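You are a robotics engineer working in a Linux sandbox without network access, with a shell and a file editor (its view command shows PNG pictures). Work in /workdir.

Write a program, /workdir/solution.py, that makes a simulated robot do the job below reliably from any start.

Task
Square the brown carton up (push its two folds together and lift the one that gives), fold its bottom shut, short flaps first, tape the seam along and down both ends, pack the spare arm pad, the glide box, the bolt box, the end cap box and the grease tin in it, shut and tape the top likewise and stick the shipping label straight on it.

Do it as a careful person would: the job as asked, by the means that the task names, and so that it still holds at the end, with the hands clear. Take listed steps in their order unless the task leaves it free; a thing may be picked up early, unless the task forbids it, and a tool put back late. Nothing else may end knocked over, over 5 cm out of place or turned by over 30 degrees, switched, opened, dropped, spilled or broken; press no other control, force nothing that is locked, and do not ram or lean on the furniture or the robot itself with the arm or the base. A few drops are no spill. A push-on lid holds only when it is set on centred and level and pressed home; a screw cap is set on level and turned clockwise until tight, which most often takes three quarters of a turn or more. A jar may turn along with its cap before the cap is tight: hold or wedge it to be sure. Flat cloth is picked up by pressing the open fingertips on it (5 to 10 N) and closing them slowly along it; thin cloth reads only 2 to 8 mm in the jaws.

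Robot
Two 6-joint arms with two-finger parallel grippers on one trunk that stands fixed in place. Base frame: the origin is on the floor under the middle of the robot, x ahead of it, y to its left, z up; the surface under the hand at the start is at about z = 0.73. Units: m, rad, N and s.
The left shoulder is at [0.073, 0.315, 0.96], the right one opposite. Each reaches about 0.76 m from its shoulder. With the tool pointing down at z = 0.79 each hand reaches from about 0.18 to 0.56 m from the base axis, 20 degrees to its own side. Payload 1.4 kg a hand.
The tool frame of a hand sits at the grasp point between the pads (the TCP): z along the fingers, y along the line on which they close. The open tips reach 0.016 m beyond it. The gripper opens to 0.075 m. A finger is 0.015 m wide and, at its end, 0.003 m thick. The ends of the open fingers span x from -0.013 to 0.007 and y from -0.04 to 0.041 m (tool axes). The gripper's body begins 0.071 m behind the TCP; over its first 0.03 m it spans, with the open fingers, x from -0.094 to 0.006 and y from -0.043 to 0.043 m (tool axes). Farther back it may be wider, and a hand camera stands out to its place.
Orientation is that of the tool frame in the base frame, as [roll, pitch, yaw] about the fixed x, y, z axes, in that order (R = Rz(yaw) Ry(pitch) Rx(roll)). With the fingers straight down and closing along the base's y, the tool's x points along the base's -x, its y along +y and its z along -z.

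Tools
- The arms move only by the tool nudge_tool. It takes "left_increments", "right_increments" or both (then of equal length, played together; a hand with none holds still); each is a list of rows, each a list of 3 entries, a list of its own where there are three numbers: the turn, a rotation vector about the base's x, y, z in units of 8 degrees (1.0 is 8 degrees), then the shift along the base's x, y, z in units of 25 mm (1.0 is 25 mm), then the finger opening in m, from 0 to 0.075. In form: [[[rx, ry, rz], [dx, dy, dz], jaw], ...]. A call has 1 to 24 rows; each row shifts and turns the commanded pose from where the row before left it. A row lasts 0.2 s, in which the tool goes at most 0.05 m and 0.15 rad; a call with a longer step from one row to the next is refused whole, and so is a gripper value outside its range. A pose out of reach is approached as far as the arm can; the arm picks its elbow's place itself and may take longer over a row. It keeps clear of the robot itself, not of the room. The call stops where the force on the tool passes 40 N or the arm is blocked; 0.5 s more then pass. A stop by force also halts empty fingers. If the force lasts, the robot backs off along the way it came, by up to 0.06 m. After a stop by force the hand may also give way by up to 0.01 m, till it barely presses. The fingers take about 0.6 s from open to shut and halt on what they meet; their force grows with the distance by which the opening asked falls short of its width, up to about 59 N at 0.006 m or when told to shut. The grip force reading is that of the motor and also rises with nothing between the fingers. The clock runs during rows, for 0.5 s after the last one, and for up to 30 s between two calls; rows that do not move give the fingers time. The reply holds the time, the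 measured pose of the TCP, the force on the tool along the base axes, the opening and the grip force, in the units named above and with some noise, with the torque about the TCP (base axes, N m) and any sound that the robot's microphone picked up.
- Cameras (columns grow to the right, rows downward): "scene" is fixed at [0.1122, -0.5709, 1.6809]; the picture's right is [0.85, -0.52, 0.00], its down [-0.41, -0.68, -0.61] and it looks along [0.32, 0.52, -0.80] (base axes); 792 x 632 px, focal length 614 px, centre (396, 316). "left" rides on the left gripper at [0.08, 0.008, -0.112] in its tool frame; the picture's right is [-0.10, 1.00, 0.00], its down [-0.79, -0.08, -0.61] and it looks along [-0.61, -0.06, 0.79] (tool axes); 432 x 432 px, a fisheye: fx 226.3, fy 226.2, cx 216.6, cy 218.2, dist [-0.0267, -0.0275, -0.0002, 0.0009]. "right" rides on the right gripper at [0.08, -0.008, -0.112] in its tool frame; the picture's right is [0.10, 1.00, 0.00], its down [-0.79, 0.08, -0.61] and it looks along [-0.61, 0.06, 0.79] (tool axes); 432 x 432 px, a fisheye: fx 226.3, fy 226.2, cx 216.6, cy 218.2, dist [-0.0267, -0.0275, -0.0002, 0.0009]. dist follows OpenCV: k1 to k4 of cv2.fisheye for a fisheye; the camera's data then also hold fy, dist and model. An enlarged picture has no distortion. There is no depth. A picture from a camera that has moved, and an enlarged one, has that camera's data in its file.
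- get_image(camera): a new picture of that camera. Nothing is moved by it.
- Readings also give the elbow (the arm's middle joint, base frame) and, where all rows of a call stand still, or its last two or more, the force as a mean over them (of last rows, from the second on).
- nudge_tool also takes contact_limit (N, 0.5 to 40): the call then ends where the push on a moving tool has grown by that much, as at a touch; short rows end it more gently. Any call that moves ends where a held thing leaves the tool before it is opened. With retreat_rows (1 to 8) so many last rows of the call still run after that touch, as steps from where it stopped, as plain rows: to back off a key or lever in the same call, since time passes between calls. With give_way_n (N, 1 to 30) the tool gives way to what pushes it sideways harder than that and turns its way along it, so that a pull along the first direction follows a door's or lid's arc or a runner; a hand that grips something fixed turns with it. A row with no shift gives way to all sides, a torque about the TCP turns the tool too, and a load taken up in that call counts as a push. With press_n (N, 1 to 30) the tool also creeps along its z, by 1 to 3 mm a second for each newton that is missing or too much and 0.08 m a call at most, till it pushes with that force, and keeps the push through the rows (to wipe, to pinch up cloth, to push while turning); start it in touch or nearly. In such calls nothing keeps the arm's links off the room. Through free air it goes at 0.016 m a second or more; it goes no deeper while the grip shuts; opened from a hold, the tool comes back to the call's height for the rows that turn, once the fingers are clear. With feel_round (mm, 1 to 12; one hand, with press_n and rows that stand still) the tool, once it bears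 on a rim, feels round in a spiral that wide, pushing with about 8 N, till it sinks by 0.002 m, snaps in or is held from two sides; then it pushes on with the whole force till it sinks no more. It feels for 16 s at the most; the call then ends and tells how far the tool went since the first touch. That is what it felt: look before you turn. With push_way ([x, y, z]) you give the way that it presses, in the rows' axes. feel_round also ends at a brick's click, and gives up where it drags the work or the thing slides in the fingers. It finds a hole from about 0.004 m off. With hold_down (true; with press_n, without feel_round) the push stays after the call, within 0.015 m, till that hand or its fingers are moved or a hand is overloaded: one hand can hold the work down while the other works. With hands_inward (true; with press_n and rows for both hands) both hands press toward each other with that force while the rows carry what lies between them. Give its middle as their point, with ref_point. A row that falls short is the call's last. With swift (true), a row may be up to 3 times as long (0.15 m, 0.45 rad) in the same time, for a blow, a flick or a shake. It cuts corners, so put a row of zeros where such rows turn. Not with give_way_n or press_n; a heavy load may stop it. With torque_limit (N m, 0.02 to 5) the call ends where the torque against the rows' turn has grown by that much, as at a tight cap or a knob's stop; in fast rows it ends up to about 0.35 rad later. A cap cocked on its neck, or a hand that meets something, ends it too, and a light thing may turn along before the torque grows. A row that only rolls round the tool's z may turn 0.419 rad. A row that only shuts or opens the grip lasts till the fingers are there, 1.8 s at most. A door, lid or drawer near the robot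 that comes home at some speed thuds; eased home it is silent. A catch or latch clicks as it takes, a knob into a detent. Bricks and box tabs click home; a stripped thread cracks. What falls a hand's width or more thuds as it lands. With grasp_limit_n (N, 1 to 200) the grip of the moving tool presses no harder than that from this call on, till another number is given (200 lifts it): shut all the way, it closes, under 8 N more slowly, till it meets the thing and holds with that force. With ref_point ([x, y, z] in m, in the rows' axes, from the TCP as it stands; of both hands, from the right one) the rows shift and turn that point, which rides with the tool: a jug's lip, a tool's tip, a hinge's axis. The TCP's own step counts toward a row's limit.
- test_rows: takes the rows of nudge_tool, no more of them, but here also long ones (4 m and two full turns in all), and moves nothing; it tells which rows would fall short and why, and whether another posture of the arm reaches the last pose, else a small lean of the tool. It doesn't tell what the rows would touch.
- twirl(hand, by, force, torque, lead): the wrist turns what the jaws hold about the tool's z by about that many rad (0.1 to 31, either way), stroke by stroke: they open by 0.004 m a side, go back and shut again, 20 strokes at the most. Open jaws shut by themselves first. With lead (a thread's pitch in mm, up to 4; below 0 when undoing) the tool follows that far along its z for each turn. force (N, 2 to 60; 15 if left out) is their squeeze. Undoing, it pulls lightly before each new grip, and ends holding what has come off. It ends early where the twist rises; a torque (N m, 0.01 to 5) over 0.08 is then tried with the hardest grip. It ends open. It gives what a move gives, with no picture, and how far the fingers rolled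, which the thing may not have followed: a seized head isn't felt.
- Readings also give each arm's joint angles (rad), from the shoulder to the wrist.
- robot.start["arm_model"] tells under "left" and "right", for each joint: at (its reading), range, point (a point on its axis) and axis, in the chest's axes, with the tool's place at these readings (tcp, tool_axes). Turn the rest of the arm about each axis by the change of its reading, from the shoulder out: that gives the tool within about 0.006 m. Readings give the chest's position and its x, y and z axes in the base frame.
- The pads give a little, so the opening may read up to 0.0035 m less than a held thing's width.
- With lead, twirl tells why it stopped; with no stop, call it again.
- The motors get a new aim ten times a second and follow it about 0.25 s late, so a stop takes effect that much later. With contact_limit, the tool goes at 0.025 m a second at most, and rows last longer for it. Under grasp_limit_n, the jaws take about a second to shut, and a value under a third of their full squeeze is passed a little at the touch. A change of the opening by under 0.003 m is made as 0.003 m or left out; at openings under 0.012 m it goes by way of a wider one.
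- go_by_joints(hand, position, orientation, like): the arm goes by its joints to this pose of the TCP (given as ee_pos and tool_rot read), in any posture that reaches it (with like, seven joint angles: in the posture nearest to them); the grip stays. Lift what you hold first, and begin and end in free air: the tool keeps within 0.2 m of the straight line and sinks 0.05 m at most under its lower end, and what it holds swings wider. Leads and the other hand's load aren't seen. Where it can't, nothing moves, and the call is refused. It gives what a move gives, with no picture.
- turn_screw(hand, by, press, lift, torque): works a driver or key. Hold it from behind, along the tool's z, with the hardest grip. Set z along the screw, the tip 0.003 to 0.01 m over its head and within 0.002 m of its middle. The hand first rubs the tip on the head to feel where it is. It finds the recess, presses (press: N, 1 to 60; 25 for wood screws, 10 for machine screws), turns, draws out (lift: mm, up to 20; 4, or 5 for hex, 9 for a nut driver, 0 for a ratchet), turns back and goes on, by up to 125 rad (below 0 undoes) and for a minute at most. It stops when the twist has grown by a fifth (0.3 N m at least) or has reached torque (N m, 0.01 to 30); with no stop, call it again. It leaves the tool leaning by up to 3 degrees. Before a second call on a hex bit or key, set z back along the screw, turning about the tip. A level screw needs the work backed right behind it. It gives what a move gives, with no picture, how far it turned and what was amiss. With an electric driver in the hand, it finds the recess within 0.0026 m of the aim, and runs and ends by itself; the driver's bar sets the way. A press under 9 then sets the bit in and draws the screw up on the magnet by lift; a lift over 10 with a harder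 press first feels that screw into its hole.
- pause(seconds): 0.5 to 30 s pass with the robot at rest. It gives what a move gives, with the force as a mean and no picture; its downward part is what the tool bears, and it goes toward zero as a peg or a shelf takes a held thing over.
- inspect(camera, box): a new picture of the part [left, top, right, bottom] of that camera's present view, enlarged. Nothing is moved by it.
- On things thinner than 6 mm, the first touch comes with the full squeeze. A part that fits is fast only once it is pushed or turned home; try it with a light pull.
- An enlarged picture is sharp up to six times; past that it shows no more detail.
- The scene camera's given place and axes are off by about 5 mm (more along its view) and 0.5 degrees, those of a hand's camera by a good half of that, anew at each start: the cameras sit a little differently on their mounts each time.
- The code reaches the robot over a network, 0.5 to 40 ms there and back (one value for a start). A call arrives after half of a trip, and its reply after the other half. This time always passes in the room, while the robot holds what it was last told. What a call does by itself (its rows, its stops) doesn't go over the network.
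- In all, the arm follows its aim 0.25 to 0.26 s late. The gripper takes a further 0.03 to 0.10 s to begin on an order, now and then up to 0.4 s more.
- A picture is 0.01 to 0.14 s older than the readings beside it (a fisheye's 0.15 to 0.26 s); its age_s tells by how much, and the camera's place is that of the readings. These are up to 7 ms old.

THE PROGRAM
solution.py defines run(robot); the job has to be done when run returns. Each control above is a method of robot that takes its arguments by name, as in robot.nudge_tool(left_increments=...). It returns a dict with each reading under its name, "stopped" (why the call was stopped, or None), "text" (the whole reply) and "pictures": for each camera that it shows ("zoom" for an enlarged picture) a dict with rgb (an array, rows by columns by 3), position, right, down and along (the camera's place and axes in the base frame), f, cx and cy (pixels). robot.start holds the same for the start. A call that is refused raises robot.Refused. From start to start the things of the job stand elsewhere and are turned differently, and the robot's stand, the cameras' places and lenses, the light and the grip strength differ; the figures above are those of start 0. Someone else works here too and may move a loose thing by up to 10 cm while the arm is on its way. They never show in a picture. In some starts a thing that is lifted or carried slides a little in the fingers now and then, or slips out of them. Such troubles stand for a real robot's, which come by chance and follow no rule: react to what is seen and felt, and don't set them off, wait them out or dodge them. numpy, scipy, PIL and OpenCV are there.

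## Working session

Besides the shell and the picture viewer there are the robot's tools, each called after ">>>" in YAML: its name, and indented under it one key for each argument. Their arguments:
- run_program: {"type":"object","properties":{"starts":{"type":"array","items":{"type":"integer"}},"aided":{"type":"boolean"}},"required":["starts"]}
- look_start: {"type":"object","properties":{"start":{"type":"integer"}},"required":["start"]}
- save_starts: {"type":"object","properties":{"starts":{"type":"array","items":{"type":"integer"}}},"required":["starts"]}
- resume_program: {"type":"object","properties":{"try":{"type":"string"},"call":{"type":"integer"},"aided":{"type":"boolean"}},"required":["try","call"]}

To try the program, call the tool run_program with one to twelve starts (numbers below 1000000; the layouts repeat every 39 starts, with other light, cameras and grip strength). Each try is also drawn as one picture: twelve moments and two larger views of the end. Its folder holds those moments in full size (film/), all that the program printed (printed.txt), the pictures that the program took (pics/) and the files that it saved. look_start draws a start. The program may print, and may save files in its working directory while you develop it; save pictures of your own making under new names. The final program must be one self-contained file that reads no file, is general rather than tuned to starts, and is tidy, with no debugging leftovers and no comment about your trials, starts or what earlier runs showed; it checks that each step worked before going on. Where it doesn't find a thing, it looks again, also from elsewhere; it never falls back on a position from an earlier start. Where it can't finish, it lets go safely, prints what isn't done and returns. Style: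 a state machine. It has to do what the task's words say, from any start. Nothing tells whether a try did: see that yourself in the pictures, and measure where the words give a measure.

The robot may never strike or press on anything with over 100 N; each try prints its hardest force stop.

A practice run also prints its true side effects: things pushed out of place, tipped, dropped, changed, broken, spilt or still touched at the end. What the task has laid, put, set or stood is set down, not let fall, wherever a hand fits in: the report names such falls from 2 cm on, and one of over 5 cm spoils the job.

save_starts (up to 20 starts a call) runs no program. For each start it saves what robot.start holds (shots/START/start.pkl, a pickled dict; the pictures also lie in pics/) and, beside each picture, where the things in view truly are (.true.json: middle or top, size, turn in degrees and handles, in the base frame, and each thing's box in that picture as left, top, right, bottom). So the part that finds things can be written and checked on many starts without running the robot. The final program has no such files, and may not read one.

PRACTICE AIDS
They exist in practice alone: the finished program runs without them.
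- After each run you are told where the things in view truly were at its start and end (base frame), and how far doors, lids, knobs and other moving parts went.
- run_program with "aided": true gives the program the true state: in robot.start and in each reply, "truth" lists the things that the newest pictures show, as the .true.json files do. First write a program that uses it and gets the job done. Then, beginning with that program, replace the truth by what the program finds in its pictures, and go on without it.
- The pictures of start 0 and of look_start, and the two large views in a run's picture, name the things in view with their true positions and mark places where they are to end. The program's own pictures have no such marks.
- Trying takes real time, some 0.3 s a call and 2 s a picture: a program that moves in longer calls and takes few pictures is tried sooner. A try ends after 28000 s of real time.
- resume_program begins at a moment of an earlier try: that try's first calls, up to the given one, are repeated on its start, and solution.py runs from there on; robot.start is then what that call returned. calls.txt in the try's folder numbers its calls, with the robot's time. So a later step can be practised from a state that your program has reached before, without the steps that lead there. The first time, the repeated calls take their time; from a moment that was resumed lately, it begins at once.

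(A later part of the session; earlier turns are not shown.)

```bash
cd /workdir; cat dev/job2.py dev/e16.py
```

```text
STOP='drag'
def level(K):
    a=K[:3,0]; return frame(rot(Z*np.arctan2(a[1],a[0])),[*K[:2,3],TABLE])
def floor_frame(K,th):
    return level(K@wall_frames(th)['front'])
def poke(C,y,z,side,tilt,fw=15,x=0):
    return C@tip([x,y,z],[np.tan(fw*DEG),-side*np.tan(tilt*DEG),-1],[-1,0,0])
def least(hand,make,options,margin=0.12):
    m=[inverse(hand,make(o))[1] for o in options]
    return next((o for o,v in zip(options,m) if v>margin),options[int(np.argmax(m))])
def reach(hand,C,y,z,tilt,lo=3,x=0,after=np.eye(4)):
    "poke with the least forward lean that is in reach"
    make=lambda f:poke(C,y,z,SIDE[hand],tilt,f,x)@after
    return make(least(hand,make,np.arange(lo,50,1.0),0.13))
def corner(a): return vec(-0.12-WIDTH*np.cos(a*DEG)-CARD*np.sin(a*DEG),0.008+WIDTH*np.sin(a*DEG))
def s_open(g):
    K,th,_=g.carton(); C=floor_frame(K,th); b=C[:3,1]; x=float(np.clip(0.5-apply(C,[0,-0.3,0])[0],-0.025,0))
    P=lambda h:apply(inv(C)@g.pose(h),0.016*Z)
    L=lambda y,z:reach('left',C,y,z,30,3,x); R=lambda y,z,t=0:reach('right',C,y,z,t,6,x)
    if not g.mount:
        g.swing(left=L(0.12,0.07),right=R(-0.23,0.08),jaws=dict(left=0,right=0)); calibrate(g,'left'); calibrate(g,'right')
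    g.move(left=L(0.13,0.025),right=R(-0.299,0.03)); g.settle(*HANDS)
    el=fold_edge(g,'left',C@shift(x,0,0),0.12,0.002)-0.12; er=fold_edge(g,'right',C@shift(x,0,0),-0.29,0.012)+0.29; log('edges',round(el,4),round(er,4))
    g.move(left=L(0.128+el,0.02),right=R(-0.299+er,0.025)); g.settle(*HANDS)
    g.move(left=L(0.128+el,-0.005),right=R(-0.299+er,-0.005),step=0.008)
    zl,zr=P('left')[2],P('right')[2]+0.001
    g.push['left']=-3*Z
    g.move(left=g.goal['left'],right=R(-0.28+er,zr),step=0.005); yl,yr=P('left')[1],P('right')[1]; log('clamp %.4f %.4f %.4f z %.4f %.4f'%(yl-el,yr-er,yl-yr,zl,zr))
    def press(f,a):
        g.push['left']=-3*Z-f*b; g.push['right']=f*b
        y,z=corner(a)-corner(2)+[yr+0.00033*f,zr]
        return dict(left=L(yl-0.00033*f,zl-0.003),right=R(y,z))
    gap=lambda:np.linalg.norm(P('left')-P('right'))-yl+yr
    def note(tag):
        K,t,_=g.carton(tag); log('   ',tag,g.load('left').round(1),g.load('right').round(1),'open %.1f'%(t/DEG),'gap %.1f'%(1000*gap()),'tilt %.1f'%(K[2,1]/DEG),'y %.3f'%apply(inv(C),floor_frame(K,t)[:3,3])[1]); return t/DEG
    def run_way(way,step=0.012): g.move(step=step,**{h:[w[h] for w in way] for h in HANDS})
    for f,a in ((5,2),(10,3),(10,11),(15,11),(20,11),(25,12),(30,12)):
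        g.move(step=0.008,**press(f,a))
        if gap()<-0.012-0.001*f: log('slip'); return
        if f>10 and note('f%d'%f)>5: break
    for f,a in ((20,16),(12,22),(5,35)): g.move(step=0.008,**press(f,a))
    if note('gave')<10: return
    run_way([press(2,a) for a in range(40,86,5)]); note('upright')
    run_way([press(0,a) for a in range(80,20,-10)],0.025)
    C=C@shift(0,yl-el-0.126,0); Cl=C@shift(0,el,0); C=C@shift(0,er,0); down=shift(0,-0.07,0)
    def vee(a,C=C,dz=0,dy=0):
        t=np.interp(a,[40,90],[25,32]); y,z=corner(a)+[dy,dz]
        return reach('right',C,y+0.03*np.cos(t*DEG)+0.06*np.sin(t*DEG)**2/np.cos(t*DEG)*np.interp(a,[60,90],[1,0]),z-0.03*np.sin(t*DEG),t,15,x)
    g.move(right=[R(-0.30,0.085,15),R(-0.30,0.13,25)])
    g.move(right=reach('right',C,-0.275,0.12,25,15,x),jaws=dict(right=0.06))
    g.move(right=vee(15,dy=-0.025),step=0.015)
    g.move(right=vee(15,dy=0.005),step=0.01); g.push['right']=3*b
    g.rows(dict(right=[vee(a) for a in range(18,62,4)]))
    g.push['right']=1.5*b-2*Z
    g.rows(dict(right=[vee(a) for a in range(62,91,4)])); note('90')
    g.push['left']=0*Z; g.push['right']=1.5*b-1*Z; C1=C@down
    g.move(left=reach('left',Cl,0.126,0.018,30,13,x),right=vee(90),step=0.008)
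    g.move(left=reach('left',Cl@down,0.122,0.018,30,13,x),right=vee(90,C1),step=0.012)
    g.push['right']=1.5*b-3*Z; g.move(right=vee(92,C1))
    return 'crease'
def s_crease(g):
    K,th,_=g.carton(); C=floor_frame(K,th); b=C[:3,1]
    def top(a,dz=0): return reach('left',C,-0.03-WIDTH*np.cos(a*DEG),0.004+0.004*np.sin(a*DEG)+WIDTH*np.sin(a*DEG)+dz,15,10)
    g.move(left=[reach('left',C,0.16,0.05,30,15),reach('left',C,0.16,0.21,30,15),top(th/DEG,0.03)]); g.carton('leftover')
    g.move(left=top(th/DEG,-0.002),step=0.008); g.push['left']=-4*Z+1*b; g.move(left=g.goal['left']); g.say('press')
    g.push['right']=0*Z
    g.move(right=[shift(*(-0.03*b+0.02*Z))@g.goal['right'],shift(*(-0.09*b+0.07*Z))@g.goal['right']]); g.carton('handed')
    g.rows(dict(left=[top(a) for a in range(92,113,4)])); g.push['left']=-1*Z; g.carton('112')
    g.rows(dict(left=[top(a) for a in range(116,141,4)])); g.say('over',['left']); g.carton('over')
    g.push['left']=0*Z
    g.rows(dict(left=[top(a,0.006) for a in range(136,102,-4)]+[top(100,0.03),top(100,0.07)])); g.carton('free')
    return 'stand'
def s_stand(g):
    K,th,_=g.carton(); C=level(K); y=-0.085*np.cos(th); D=frame(np.eye(3),[0.55,C[1,3],TABLE]); D[:3,:3]=rot(Z*np.arctan2(C[1,3],0.55))
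    def pusher(h,C,x,z): return least_pose(h,lambda f:C@tip([x,y+SIDE[h]*0.085,z],[np.tan(f*DEG),-SIDE[h]*0.25,-1],-X),range(15,45))
    g.move(**{h:pusher(h,C,-0.17,0.22) for h in HANDS},jaws=dict(left=0,right=0)); g.move(**{h:pusher(h,C,-0.165,0.16) for h in HANDS})
    g.move(step=0.015,**{h:[pusher(h,C,-0.145,0.16),pusher(h,D,-0.145,0.16)] for h in HANDS}); g.carton('pushed')
    return 'pinch'
def least_pose(h,make,options,margin=0.1): return make(least(h,make,options,margin))
def s_pinch(g):
    K,th,_=g.carton(); C=level(K); W=wall_frames(th); s=vec(0,-np.cos(th),np.sin(th))
    def pinch(h,phi,depth=0.022):
        z=np.cos(phi*DEG)*X-np.sin(phi*DEG)*s
        return C@tip([-0.133+depth,SIDE[h]*0.122,K[2,3]-TABLE],z,-s-0.3*X)
    phi={h:least(h,lambda p:pinch(h,p,-0.015),range(24,60,2),0.06) for h in HANDS}; log(phi)
    g.move(**{h:[shift(0,0,0.05)@pinch(h,45,-0.04),pinch(h,phi[h],-0.015)] for h in HANDS},jaws=dict(left=0.05,right=0.05)); g.settle(*HANDS); g.say('before'); g.carton('before')
    g.move(step=0.012,**{h:pinch(h,phi[h]) for h in HANDS}); g.carton('in')
    g.grip(n=5,left=0,right=0,kw=dict(grasp_limit_n=20)); g.say('pinch'); g.carton('pinch')
    P0=apply(C,[-0.111,0,K[2,3]-TABLE]); yaw0=np.arctan2(C[1,0],C[0,0]); goal=vec(0.45,-0.02); YAW=42*DEG
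    def hold(rho,dz=0):
        u=rho/90; rho*=DEG; z=TABLE+0.248*np.sin(rho)+0.089*np.cos(rho)+dz; xy=P0[:2]+(goal-P0[:2])*min(1,u*1.8)
        return {h:frame(rot(Z*(yaw0+(YAW-yaw0)*u**2))@rot(Y*rho),[*xy,z])@tool([-0.007,SIDE[h]*0.122,0],[np.cos(phi[h]*DEG),0,-np.sin(phi[h]*DEG)],-Z-0.3*X)@shift(0,0,-0.008) for h in HANDS}
    def go(way): g.move(**{h:[w[h] for w in way] for h in HANDS})
    go([hold(r,0.015) for r in np.linspace(4,44,11)]+[hold(48,0.008),hold(50,0)]); g.say('up'); g.carton('up')
    for h in HANDS:
        g.grip(n=2,**{h:0.016}); phi[h]=-24; g.move(**{h:hold(50)[h]}); g.grip(n=4,**{h:0}); g.say('regrip'); g.carton('regrip')
    go([hold(r,0.006) for r in np.linspace(54,90,10)]); g.say('erect'); g.carton('erect'); go([hold(90,-0.002)])
    g.grip(n=2,left=0.03,right=0.03); g.carton('let')
    g.move(**{h:shift(0,0,0.04)@g.goal[h] for h in HANDS}); g.carton('clear')
    return 'short'
def upright(K):
    return shift(0,0,K[2,3]-TABLE)@floor(K)
def on_flap(side,a,r,half,z0,off=0.004):
    a*=DEG; return side*(half-r*np.sin(a)+off*np.cos(a)),z0+r*np.cos(a)+off*np.sin(a)
def s_short(g):
    if g.n==395:
        for h in HANDS: g.cmd[h]=g.goal[h]=g.pose(h); g.bias[h]=np.zeros(6); g.lead[h]=np.zeros(6)
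    K,th,_=g.carton(); U=upright(K)
    def at(h,a,r=None,off=0.007):
        s=SIDE[h]; y,z=on_flap(s,a,r or np.interp(a,[0,60,140],[0.068,0.062,0.054]),0.12,0.047,off); lean=np.interp(a,[0,90,140],[25,25,5])*DEG
        return least_pose(h,lambda f:U@tip([-0.015,y,z],[np.tan(f*DEG),-s*np.tan(lean),-1],-X),range(0,60,2),0.13)
    def implied(h):
        p=apply(inv(U)@g.pose(h),0.016*Z); d,z=0.12-SIDE[h]*p[1],p[2]-0.047
        return (np.arctan2(d,z)+np.arcsin(0.007/np.hypot(d,z)))/DEG
    g.move(**{h:[least_pose(h,lambda f:tip([*g.goal[h][:2,3],U[2,3]+0.18],[np.tan(f*DEG),-SIDE[h]*0.5,-1],-X),range(0,70,2)),at(h,0,0.125,0.025),at(h,0,0.068,0.022)] for h in HANDS},jaws=dict(left=0,right=0))
    g.rows({h:[at(h,a) for a in np.arange(0,141,5)] for h in HANDS})
    for h in HANDS: g.push[h]=2.5*unit(SIDE[h]*U[:3,1]-0.8*Z)
    aim={h:150 for h in HANDS}
    for k in range(4):
        g.rows({h:[at(h,aim[h])]*3 for h in HANDS}); log([round(implied(h)) for h in HANDS]); g.carton('bend')
        if min(map(implied,HANDS))>147: break
        for h in HANDS: aim[h]+=np.clip(151-implied(h),0,10)
    g.say('fold'); g.call('pause',seconds=30); g.carton('held')
    for h in HANDS: g.push[h]=0*Z
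    g.rows({h:[at(h,a) for a in np.arange(140,69,-10)] for h in HANDS}); g.carton('rest')
    return 'long'
def s_long(g):
    K,th,_=g.carton(); U=upright(K); y=0.06
    R=lambda a:np.interp(a,[0,40,70,90],[0.074,0.068,0.066,0.066])
    def front(a,r=None,off=0.007,y=y,least=35):
        x,z=on_flap(-1,a,r or R(a),0.085,0.051,off)
        return least_pose('right',lambda f:U@tip([x,y,z],[np.tan(f*DEG),np.tan(30*DEG),-1],-X),range(least,60,2))
    def back(a,r=None,off=0.007):
        x,z=on_flap(1,a,r or R(a),0.085,0.051,off)
        return least_pose('left',lambda f:U@tip([x,y,z],[np.tan(f*DEG),-np.tan(45*DEG),-1],Y),range(0,60,2))
    g.move(left=[shift(0,0,0.07)@g.goal['left'],back(0,0.11,-0.07),back(0,0.11,0.03),back(0,0.075,0.022)],right=[front(0,0.075,-0.08,-0.06),front(0,0.11,-0.05,-0.07),front(0,0.11,0.03),front(0,0.052,0.022)]); g.say('before'); g.carton('before')
    c=U[:3,0]; cs=lambda a:np.cos(a*DEG); sn=lambda a:np.sin(a*DEG)
    def stroke(tag,*keys):
        "keys: back angle, r, force, front angle, r, force"
        W=np.vstack([np.linspace(p,q,int(max(abs(p[0]-q[0]),abs(p[3]-q[3]),12)/4)+1)[1:] for p,q in zip(keys,keys[1:])])
        g.rows(dict(left=[back(w[0],w[1]) for w in W],right=[front(w[3],w[4]) for w in W]),forces=dict(left=[-w[2]*(cs(w[0])*c+sn(w[0])*Z) for w in W],right=[w[5]*(cs(w[3])*c-sn(w[3])*Z) for w in W])); g.say(tag); g.carton(tag)
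    stroke('one',(0,.075,0,0,.05,0),(16,.075,5.2,10,.05,5),(34,.074,5.4,10,.05,4.5))
    stroke('two',(34,.074,5.4,10,.05,4.5),(24,.074,2,4,.05,2),(24,.05,2,4,.075,1.5),(30,.05,6,16,.075,5.2),(30,.05,5,50,.072,5.5))
    stroke('three',(30,.05,5,50,.072,5.5),(30,.072,4,48,.072,5),(50,.07,5.6,52,.07,5.6),(70,.067,5.8,70,.067,5.8))
    stroke('four',(70,.067,5.8,70,.067,5.8),(90,.066,6,90,.066,6))
    return 'shut'
def s_shut(g):
    K,th,_=g.carton(); U=upright(K); c=U[:3,0]; g.call('pause',seconds=15)
    g.push['right']=g.push['left']=0*Z
    g.move(**{h:[shift(*(SIDE[h]*0.015*c+0.04*Z))@g.goal[h],shift(*(SIDE[h]*0.03*c+0.08*Z))@g.goal[h]] for h in HANDS}); g.carton('let')
    return 'gun'
def s_hold(g):
    K,th,_=g.carton(); U=upright(K); y=0.06
    def L(a):
        x,z=on_flap(1,a,0.064,0.085,0.051,0.007); return U@tip([0,y,z],[0,-1,-1],Y),min(0.075,2*x-0.003)
    g.move(left=shift(0,0,0.035)@L(52)[0],jaws=dict(left=0.072)); g.settle('left'); g.carton('above')
    A=range(48,93,4); g.rows(dict(left=[L(a)[0] for a in A]),jaws=dict(left=[L(a)[1] for a in A]),forces=dict(left=[-np.interp(a,[52,90],[0,13])*Z for a in A])); g.say('held',['left']); g.carton('held')
    return 'tape'
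def true_gun(g):
    G=g.pose('right')@inv(g.H); g.snap('gun',G[:3,3],0.2); t=g.T['red tape gun']
    a,b=unit(G[:3,:3]@vec(-0.094,-0.015,0)),unit(vec(*t['handles'][0])-t['centre']); G=frame(rot(np.cross(a,b))@G[:3,:3],t['centre'])
    H=inv(G)@g.pose('right'); log('    gun moved',(apply(inv(H),ROLLER)-apply(inv(g.H),ROLLER))*1000); g.H=H; g.point['right']=apply(inv(H),ROLLER)
def s_tape(g):
    K,th,_=g.carton(); U=upright(K); c,b=U[:3,0],U[:3,1]; nose=np.arctan2(-b[1],-b[0]); r=0.012; top=0.055; end=0.124
    P=lambda y,z,al:gun_pose(apply(U,[0,y,z]),nose,al)@g.H
    at=lambda:apply(inv(U)@g.pose('right')@inv(g.H),ROLLER)
    def step(y,z,al,F,hold=None):
        g.push['right']=F; kw={}
        if hold is not None: g.push['left']=hold; kw=dict(left=g.goal['left'])
        n=LOG.tell(); h=g.move(right=P(y,z,al),step=0.008,**kw).get('heard'); LOG.seek(n); LOG.truncate()
        log('  ',(at()*1000).round(0),(U[:3,:3].T@g.load('right')).round(1),h or ''); return h or ''
    g.move(right=shift(0,0,0.08)@g.goal['right']); g.swing(right=[shift(0,-0.05,0)@P(-end-0.05,0.12,60),P(-end-0.05,0.09,85)]); g.move(right=P(-end-r-0.035,0.02,88)); true_gun(g)
    g.move(right=P(-end-r-0.01,0.001,88)); g.settle('right')
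    for f in (3,6): step(-end-r,0.001,88,f*b,-13*Z-0.5*f*b)
    for z in (0.023,0.045): step(-end-r,z,88,6*b+1*Z)
    step(-end-r,top+0.004,88,1*b,-13*Z); step(-end-0.006,top+r+0.002,86,0*b); step(-end+0.012,top+r+0.002,84,0*b)
    Ys=np.linspace(-0.11,0.11,12)
    for y in Ys[:6]: step(y,top+r,82,-7*Z+1*b)
    L=lambda z:U@tip([0.06,0.08,top+z],[-np.tan(35*DEG),-np.tan(55*DEG),-1],Y)
    g.push['left']=0*Z; g.move(left=shift(*(0.02*b+0.03*Z))@g.goal['left']); g.move(left=L(0.03),jaws=dict(left=0)); g.move(left=L(0.003),step=0.01); g.push['left']=-12*Z; g.move(left=L(0.003))
    for y in Ys[6:]:
        step(y,top+r,np.interp(y,[0,0.12],[78,32]),-7*Z+1*b)
        if 0.06<y<0.08: true_gun(g)
    step(0.114,top+r,30,0*Z); step(end+0.006,top+r+0.002,28,0*Z); step(end+r+0.002,top+0.002,26,0*Z); step(end+r+0.002,top-0.016,25,0*Z)
    for f in (3,6): step(end+r,top-0.016,25,-f*b,-12*Z+0.5*f*b)
    for z in (0.017,-0.003): step(end+r,z,25,-6*b-1*Z)
    for al in range(40,71,4):
        if 'snap' in step(end+r,-0.003,al,-5*b): break
    step(end+r+0.03,-0.003,40,0*b,-12*Z)
    g.push['left']=0*Z; g.move(left=L(0.04)); g.swing(left=tool([0.38,0.36,0.98],[0.2,0,-1],-X)); g.move(right=[P(end+r+0.03,0.12,40),P(0,0.13,50),shift(0,-0.2,0)@P(-0.12,0.13,60)]); g.snap('all',K[:3,3],0.15)
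    return 'park'
def s_park(g):
    G=frame(rot(Z*65*DEG),[0.44,-0.408,0.771]); up=lambda d:shift(0,0,d)@G@g.H
    g.swing(right=up(0.13)); true_gun(g); g.move(right=up(0.03)); true_gun(g); g.move(right=up(-0.002),step=0.01); g.weight['right']=None; g.point['right']=vec(0,0,0.014); g.grip(n=3,right=0.06); g.move(right=up(0.08))
    g.swing(right=tool([0.42,-0.3,0.98],[0.3,0,-1],-X),jaws=dict(right=0))
    return 'drag'
def s_drag(g):
    K,th,_=g.carton(); U=upright(K); U[2,3]=TABLE; c=U[:3,0]
    def hands(z,out=0,spin=0,U=U):
        W={}
        for h,lam,az,roll in(('left',50,-45,20),('right',50,-20,60)):
            n=SIDE[h]*U[:3,0]; p=apply(U,[0,0,z])+(0.094+out)*n; d=-np.cos(lam*DEG)*n+np.sin(lam*DEG)*(-np.cos(az*DEG)*Z+np.sin(az*DEG)*np.cross(Z,n))
            W[h]=turn(U[:3,0]*spin*DEG,p)@tip(p,d,-X)@turn(Z*roll*DEG)
        return W
    g.move(**{h:[hands(0.21,0.03)[h],hands(0.101,0.025)[h]] for h in HANDS},jaws=dict(left=0,right=0)); g.settle(*HANDS); g.carton('beside')
    def where(tag):
        K=g.carton(tag)[0]; log('    tips',[(apply(inv(K)@g.pose(h),0.016*Z)*1000).round() for h in HANDS])
    g.move(step=0.008,**hands(0.101)); g.push.update({h:-SIDE[h]*10*c for h in HANDS}); g.move(**hands(0.101)); g.say('squeeze'); where('squeeze')
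    V=frame(U[:3,:3],[0.43,-0.02,TABLE])
    g.move(step=0.012,**hands(0.125)); where('up')
    g.move(step=0.012,**hands(0.145,U=V,spin=10)); where('up')
    g.move(step=0.008,**hands(0.178,U=V,spin=15)); g.say('up'); where('up'); g.call('pause',seconds=2); where('up3')
    g.move(step=0.012,**hands(0.12,U=V,spin=15)); where('down'); g.move(step=0.008,**hands(0.088,U=V,spin=15)); g.say('down'); where('down')
    g.push['left']=g.push['right']=0*Z; g.move(**hands(0.095,0.025,U=V)); g.move(**hands(0.21,0.03,U=V)); g.carton('stood')
    return 'pack'
def side_hands(U,z,out=0):
    W={}
    for h,lam,az,roll in(('left',50,-45,20),('right',50,-20,60)):
        n=SIDE[h]*U[:3,0]; p=apply(U,[0,0,z])+(0.094+out)*n; d=-np.cos(lam*DEG)*n+np.sin(lam*DEG)*(-np.cos(az*DEG)*Z+np.sin(az*DEG)*np.cross(Z,n))
        W[h]=tip(p,d,-X)@turn(Z*roll*DEG)
    return W
def floor(K):
    b=K[:3,1]*np.sign(K[1,1]-K[0,1]); return frame(rot(Z*(np.arctan2(b[1],b[0])-np.pi/2)),[*K[:2,3],TABLE])
def slide(g,x,y,yaw):
    U=floor(g.carton()[0]); V=frame(rot(Z*yaw*DEG),[x,y,TABLE])
    g.move(**{h:[side_hands(U,0.21,0.03)[h],side_hands(U,0.07,0.025)[h]] for h in HANDS},jaws=dict(left=0,right=0))
    g.move(step=0.008,**side_hands(U,0.07)); g.push.update({h:-SIDE[h]*7*U[:3,0] for h in HANDS}); g.move(**side_hands(U,0.07))
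    g.move(step=0.012,**side_hands(V,0.07)); g.say('slid'); g.push['left']=g.push['right']=0*Z
    g.move(**{h:[side_hands(V,0.07,0.025)[h],side_hands(V,0.21,0.03)[h]] for h in HANDS}); g.carton('slid')
def s_pack(g):
    slide(g,0.375,-0.005,49); g.swing(right=tool([0.4,-0.3,0.98],[0.3,0,-1],-X))
    return 'board'
def thing(g,name):
    t=g.T[name]; return frame(rot(Z*t.get('yaw',0)*DEG),t['centre'])
def board_pose(g):
    g.snap('board',g.T['spare arm pad']['centre'],0.3); return thing(g,'spare arm pad')@shift(0,-0.095,-0.012)
def drag_board(g,p,q,f=22):
    def P(p,dz): return least_pose('left',lambda l:tip(p+dz*Z,[np.tan(l*DEG),0,-1],Y),range(0,60,2))
    g.move(left=[P(p,0.2),P(p,0.05)],jaws=dict(left=0)); g.settle('left'); g.move(left=P(p,0),step=0.01); g.push['left']=-f*Z; g.move(left=P(p,0)); g.say('press',['left'])
    U=np.linspace(0,1,int(np.linalg.norm(q-p)/0.012)+2)
    g.rows(dict(left=[P(p+u*(q-p),0) for u in U]),forces=dict(left=[-f*Z+0.5*f*unit(q-p)*min(1,i/3) for i,u in enumerate(U)])); g.say('dragged',['left'])
    g.push['left']=0*Z; g.goal['left']=g.pose('left'); g.move(left=[shift(0,0,0.03)@g.pose('left'),P(q,0.15)])
def s_board(g):
    B=board_pose(g); log(B[:3,3]); p=apply(B,[0,0.043,0])
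    drag_board(g,p,p+vec(0.43-B[0,3],0,0)); B=board_pose(g); log(B[:3,3],g.T['spare arm pad']['yaw'])
    return 'items'
ITEMS={'spare arm pad':(0.024,0.05,0,0.04,0.004),'glide box':(0.038,0.05,0,-0.04,0.004),'bolt box':(0.03,0.06,90,0.04,0.028),'grease tin':(0.03,0.052,0,-0.04,0.042),'end cap box':(0.034,0.055,90,0.04,0.058)}
def s_items(g):
    for name,(hgt,wid,ang,cx,z0) in ITEMS.items():
        g.snap('item',g.T[name]['centre'],0.2); I=thing(g,name); grab=tool([0.008,0,hgt/2+0.001],-Z,-X); up=lambda T,d:shift(0,0,d)@T
        O=max((I@turn(Z*(ang+k)*DEG) for k in ((0,180) if 'tin' not in name else (0,90,180,270))),key=lambda O:inverse('left',O@grab)[1]); H=O@grab
        over=lambda H,z:least_pose('left',lambda l:turn(np.cross(unit((H[:3,3]-SHOULDER['left'])*[1,1,0]),Z)*l*DEG,[*H[:2,3],z])@frame(H[:3,:3],[*H[:2,3],z]),range(0,50,2))
        g.move(left=over(g.goal['left'],0.96)); g.swing(left=over(H,0.96),jaws=dict(left=0.075)); g.move(left=up(H,0.04)); g.settle('left'); g.move(left=H,step=0.012); g.settle('left')
        g.grip(n=6,left=0,kw=dict(grasp_limit_n=12)); g.say('grip',['left']); g.move(left=up(H,0.05)); g.move(left=over(H,0.97)); g.say('lifted',['left'])
        U=floor(g.carton()[0]); D=U@shift(cx,0,0.004+z0+hgt/2)@turn(-Z*90*DEG)@grab
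        g.swing(left=over(D,0.97)); g.move(left=[over(D,0.91),over(D,0.86)]); g.settle('left'); g.snap('in',cam='left'); g.move(left=up(D,0.015),step=0.015); g.settle('left'); g.move(left=up(D,-0.002),step=0.006); g.say('set',['left'])
        g.grip(n=2,left=wid+0.012); g.move(left=[over(D,0.86),over(D,0.93)]); g.snap('out',cam='left'); K=g.carton()[0]; t=g.T[name]; log(name,apply(inv(floor(K)),t['centre']),t.get('yaw'))
    return 'packed'
def s_packed(g):
    slide(g,0.46,-0.04,49); g.move(**{h:shift(0,0,0.02)@g.goal[h] for h in HANDS})
    return 'short'
def gun_frame(g):
    t=g.T['red tape gun']; return frame(rot(Z*t['yaw']*DEG),t['centre'])
def s_gun(g):
    Hn=tool([-0.075,-0.015,-0.004],[np.tan(10*DEG),0,-1],-X); up=lambda T,d=0.07:shift(0,0,d)@T
    g.swing(right=tool([0.4,-0.38,0.95],[0.2,0,-1],-X),jaws=dict(right=0.06)); g.snap('gun',cam='right'); G=gun_frame(g)
    if abs(g.T['red tape gun']['yaw'])<30: turn_gun(g,G,Hn,up)
    take_gun(g,up)
    return 'hold'
def turn_gun(g,G,Hn,up):
    g.move(right=up(G@Hn)); g.settle('right'); g.move(right=G@Hn,step=0.015); g.grip(n=5,right=0,kw=dict(grasp_limit_n=200)); g.say('grip',['right'])
    g.weight['right']=(4.3,apply(inv(Hn),[0.01,0,0])); G2=G@shift(-0.075,-0.05,0)@turn(Z*65*DEG)
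    g.move(right=[up(G@Hn,0.04),up(G2@Hn,0.04)]); g.move(right=up(G2@Hn,-0.002),step=0.01); g.weight['right']=None; g.grip(n=3,right=0.06)
    g.move(right=up(G2@Hn)); g.snap('turned',cam='right')
def take_gun(g,up):
    G=gun_frame(g)
    g.H=H=tool([-0.075,-0.015,-0.004],[np.tan(12*DEG),0,-1],X)
    g.swing(right=up(G@H)); g.settle('right'); g.move(right=G@H,step=0.015); g.grip(n=5,right=0); g.say('grip',['right']); g.snap('regrip',cam='right')
    g.weight['right']=(4.3,apply(inv(H),[0.01,0,0])); g.point['right']=apply(inv(H),ROLLER)
    g.move(right=up(G@H,0.16))
def run(robot):
    g=Rig(robot,STATE); st=getattr(g,'stage','open')
    while st:
        try: st=globals()['s_'+st](g)
        except Abort: g.say('abort'); g.carton('abort'); return
        if st and st==STOP: g.mark(st); break
        if st: g.mark(st)
def s_label(g):
    g.snap('leaflet',vec(0.78,-0.05,0.79),0.09)
    slide(g,0.47,-0.06,88); g.swing(left=tool([0.38,0.36,0.98],[0.2,0,-1],-X))
    L=thing(g,'shipping label')@turn(Z*90*DEG); phi=20*DEG
    def grab(L,back=0,up=0): return max((L@tip([-0.057+0.018-back,0,up],[np.cos(phi),0,-np.sin(phi)],s*Y) for s in(-1,)),key=lambda T:inverse('right',T)[1])
    for s in(1,-1): log(inverse('right',L@tip([-0.04,0,0],[np.cos(phi),0,-np.sin(phi)],s*Y)))
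    g.swing(right=grab(L,0.05,0.06),jaws=dict(right=0.03)); g.move(right=grab(L,0.035,0)); g.settle('right'); g.snap('before',cam='right'); g.move(right=grab(L),step=0.01); g.settle('right'); g.snap('in',cam='right')
    g.grip(n=5,right=0,kw=dict(grasp_limit_n=20)); g.say('pinch',['right']); g.snap('pinch',L[:3,3],0.12)
    g.move(right=grab(L,0.02,0.015),step=0.008); g.say('peel',['right']); g.snap('peel',L[:3,3],0.12); g.move(right=[grab(L,0.07,0.03),grab(L,0.08,0.09)],step=0.015); g.say('off',['right']); g.snap('off',g.pose('right')[:3,3]+[0.04,0,0],0.12); g.snap('off',cam='right'); log(g.T['shipping label'])
    g.L=L
    return 'stick'
def s_stick(g):
    U=floor(g.carton()[0]); L=U@shift(-0.04,0,0.107)@turn(-Z*90*DEG); phi=20*DEG
    grab=lambda back=0,up=0:L@tip([-0.057+0.018-back,0,up],[np.cos(phi),0,-np.sin(phi)],-Y)
    g.swing(right=grab(0,0.08)); g.snap('over',L[:3,3],0.14); g.move(right=grab(0,0.035),step=0.01); g.snap('low',L[:3,3],0.14); g.move(right=grab(0,0.008),step=0.008); g.say('down',['right']); g.snap('down',L[:3,3],0.14); log(g.T['shipping label'])
    g.grip(n=3,right=0.008); g.snap('open',L[:3,3],0.14); g.move(right=[grab(0.03,0.008),grab(0.05,0.06)],step=0.008); g.snap('away',L[:3,3],0.14); log(g.T['shipping label'],L[:3,3])
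    return 'end'
STOP='end'
```

```bash
cd /workdir; cat dev/dry.py dev/layouts.py dev/lab.py dev/l
```

```text
"""dry run of job states on a saved layout with a perfect fake robot and perfect eyes; reports reach margins and clearances"""
exec(open('/workdir/dev/layouts.py').read().split("if __name__")[0])
class Ideal:
    class Refused(Exception): pass
    def __init__(s,n): s.start=start_of(n); s.calls=0; s.rows=0
    def reply(s):
        r={'stopped':None}
        for h in HANDS:
            a=s.arms[h]; T=forward(h,a.angles(a.goal)[0])[0]
            r[h+'_ee_pos']=T[:3,3]; r[h+'_tool_rot']=Rotation.from_matrix(T[:3,:3]).as_euler('xyz'); r[h+'_opening']=a.jaw; r[h+'_joint angles']=0
        return r
    def nudge_tool(s,**k): s.calls+=1; s.rows+=len(next(iter(k.values()))); return s.reply()
    def pause(s,**k): return s.reply()
    go_by_joints=pause
def fine(jaw):
    zs=np.linspace(0.016,-0.07,12); far=np.interp(-zs,-FINGER[:,0],FINGER[:,1]); th=np.interp(-zs,-FINGER[:,0],FINGER[:,2])
    return np.array([(x,sd*(jaw/2+k*t),z,0) for z,f,t in zip(zs,far,th) for x in np.linspace(f,0.006,4) for sd in(-1,1) for k in(0,1)])
def dry(n):
    C,P,th=layout(n); r=Ideal(n); j=Job(r); r.arms=j.arms; j.eyes.things=dict(P); j.eyes.carton=C
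    j.eyes.look=lambda *c:[]; j.eyes.overlook=lambda *a:[]; j.eyes.first_look=j.eyes.find_small_things=lambda v:0; j.eyes.calibrate=lambda *a:1
    def find(views,guesses=None,**k):
        if guesses: j.eyes.carton=guesses[0]
        return j.eyes.carton
    j.eyes.find_carton=find
    play=j.arms.play; j.worst={}; j.tag=''
    def watch(paths,jaws=None,*a,**k):
        A=j.arms; n=max(map(len,paths.values())); line=sys._getframe(1)
        while 'job.py' not in line.f_code.co_filename or line.f_code.co_name=='travel': line=line.f_back
        around=j.eyes.parts('carton',*[x.held.name for x in A.arm.values() if x.held],*j.ignore)
        for i in range(n):
            T={h:paths[h][min(i,len(paths[h])-1)] if h in paths else A[h].goal for h in HANDS}; q={h:A[h].angles(T[h]) for h in HANDS}
            jw={h:np.atleast_1d((jaws or {}).get(h,A[h].jaw)) for h in HANDS}; jw={h:v[min(i,len(v)-1)] for h,v in jw.items()}
            B={h:A[h].balls(q[h][0],jw[h]) for h in HANDS}; w={}
            for h in HANDS:
                w['reach '+h[0]]=q[h][1]; w['around '+h[0]]=clearance(np.vstack([B[h][UPPER_BALLS:ARM_BALLS+len(PALM)],moved(T[h],fine(jw[h])),B[h][ARM_BALLS+len(PALM)+2*len(FINGER_BALLS):]]),around); w['trunk '+h[0]]=clearance(B[h][UPPER_BALLS:],FIXED[:1])
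                w['table '+h[0]]=clearance(B[h][UPPER_BALLS:ARM_BALLS+len(PALM)],FIXED[1:2]); w['self '+h[0]]=ball_gap(B[h][:UPPER_BALLS],B[h][ARM_BALLS:])
            w['arms']=ball_gap(B['left'],B['right'])
            for key,v in w.items():
                if v<j.worst.get(key,(9,))[0]: j.worst[key]=(v,line.f_lineno)
        return play(paths,jaws,*a,**k)
    j.arms.play=watch; j.ignore=()
    return j
def report(j,n,state):
    bad={k:v for k,v in j.worst.items() if v[0]<(0.04 if 'reach' in k else 0.004)}; j.worst={}
    if bad: print(n,state,'; '.join('%s %.3f@%d'%(k,*v) for k,v in bad.items()))
def go(n,states):
    j=dry(n)
    for st in states:
        try: getattr(j,st)()
        except Trouble as t: print(n,st,'TROUBLE',t)
        report(j,n,st)
    return j
exec(open('/workdir/dev/lab.py').read())
def layout(n):
    th=[]
    for f in glob.glob('/workdir/shots/%d/pics/*.true.json'%n):
        t=json.load(open(f)); th+=t['things'] if isinstance(t,dict) else t
    K=truth_carton(th); P=true_poses(th)
    F=K[0]@wall_frames(K[1])[0]
    return Carton(level(*F[:2,3],heading(F)),LYING,2*DEG,np.zeros(4)),P,th
if __name__=='__main__':
  for n in range(20):
    C,P,th=layout(n); U=C.place
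    L,R=apply(U,[0,.12,.016]),apply(U,[0,-.29,.016])
    parts=lambda *ns:[p for k in ns if k in P for p in placed(P[k],SHAPES[k])]
    g=lambda p,*ns:1000*clearance(np.array([[*p[:2],.74,0]]),parts(*ns))
    print(n,'c',U[:2,3],'h %3.0f'%(heading(U)/DEG),'L',L[:2],'gap %3.0f'%g(L,'order board'),'R',R[:2],'gap %3.0f gun %3.0f'%(g(R,'packing board'),g(R,'gun')),'ob',P['order board'][:2,3],'%3.0f'%(heading(P['order board'])/DEG),'pb',P['packing board'][:2,3],'%3.0f'%(heading(P['packing board'])/DEG),'gun',P['gun'][:2,3],'%3.0f'%(heading(P['gun'])/DEG),'lab',P['label'][:2,3] if 'label' in P else '')
import sys,os,glob,pickle,json,time
MODULES=('geometry','shapes','body','vision','arms','eyes','poses','job')
for f in MODULES:
    if os.path.exists('/workdir/src/%s.py'%f): exec(compile(open('/workdir/src/%s.py'%f).read(),'/workdir/src/%s.py'%f,'exec'))
exec(open('/workdir/dev/common.py').read())
def load(f):
    d=pickle.load(open(f,'rb')); d['cam']['rgb']=cv2.imread(f[:-4]+'.png')[:,:,::-1]; return d
def sheet(ims,cols,f='/workdir/view/m.png',scale=1):
    h=max(i.shape[0] for i in ims); w=max(i.shape[1] for i in ims); rows=-(-len(ims)//cols); M=np.zeros((rows*h,cols*w,3),np.uint8)
    for n,i in enumerate(ims): M[n//cols*h:n//cols*h+i.shape[0],n%cols*w:n%cols*w+i.shape[1]]=i
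    cv2.imwrite(f,cv2.resize(M,None,fx=scale,fy=scale,interpolation=cv2.INTER_AREA))
def which(d):
    if d['cam'].get('model')!='fisheye': return 'scene'
    return min(HANDS,key=lambda h:np.linalg.norm(vec(*d['cam']['position'])-apply(read_pose(d['last'],h),[0.08,0,-0.112])))
def start_of(n): return pickle.load(open('/workdir/shots/%s/start.pkl'%n,'rb'))
class Fake:
    class Refused(Exception): pass
    def __init__(s,n): s.start=start_of(n)
def note(*a,**k): pass
say=peek=note
#!/bin/bash
# l n [width] [grep]: logs of the last n runs
for r in $(ls -d /workdir/runs/* | grep "/$(ls /workdir/runs | tail -1 | cut -c1-3)" | grep -E "start(${1:-.*})$"); do echo "## $(basename $r)"; grep -E "${3:-.}" $r/log.txt | cut -c1-${2:-200}; done
```

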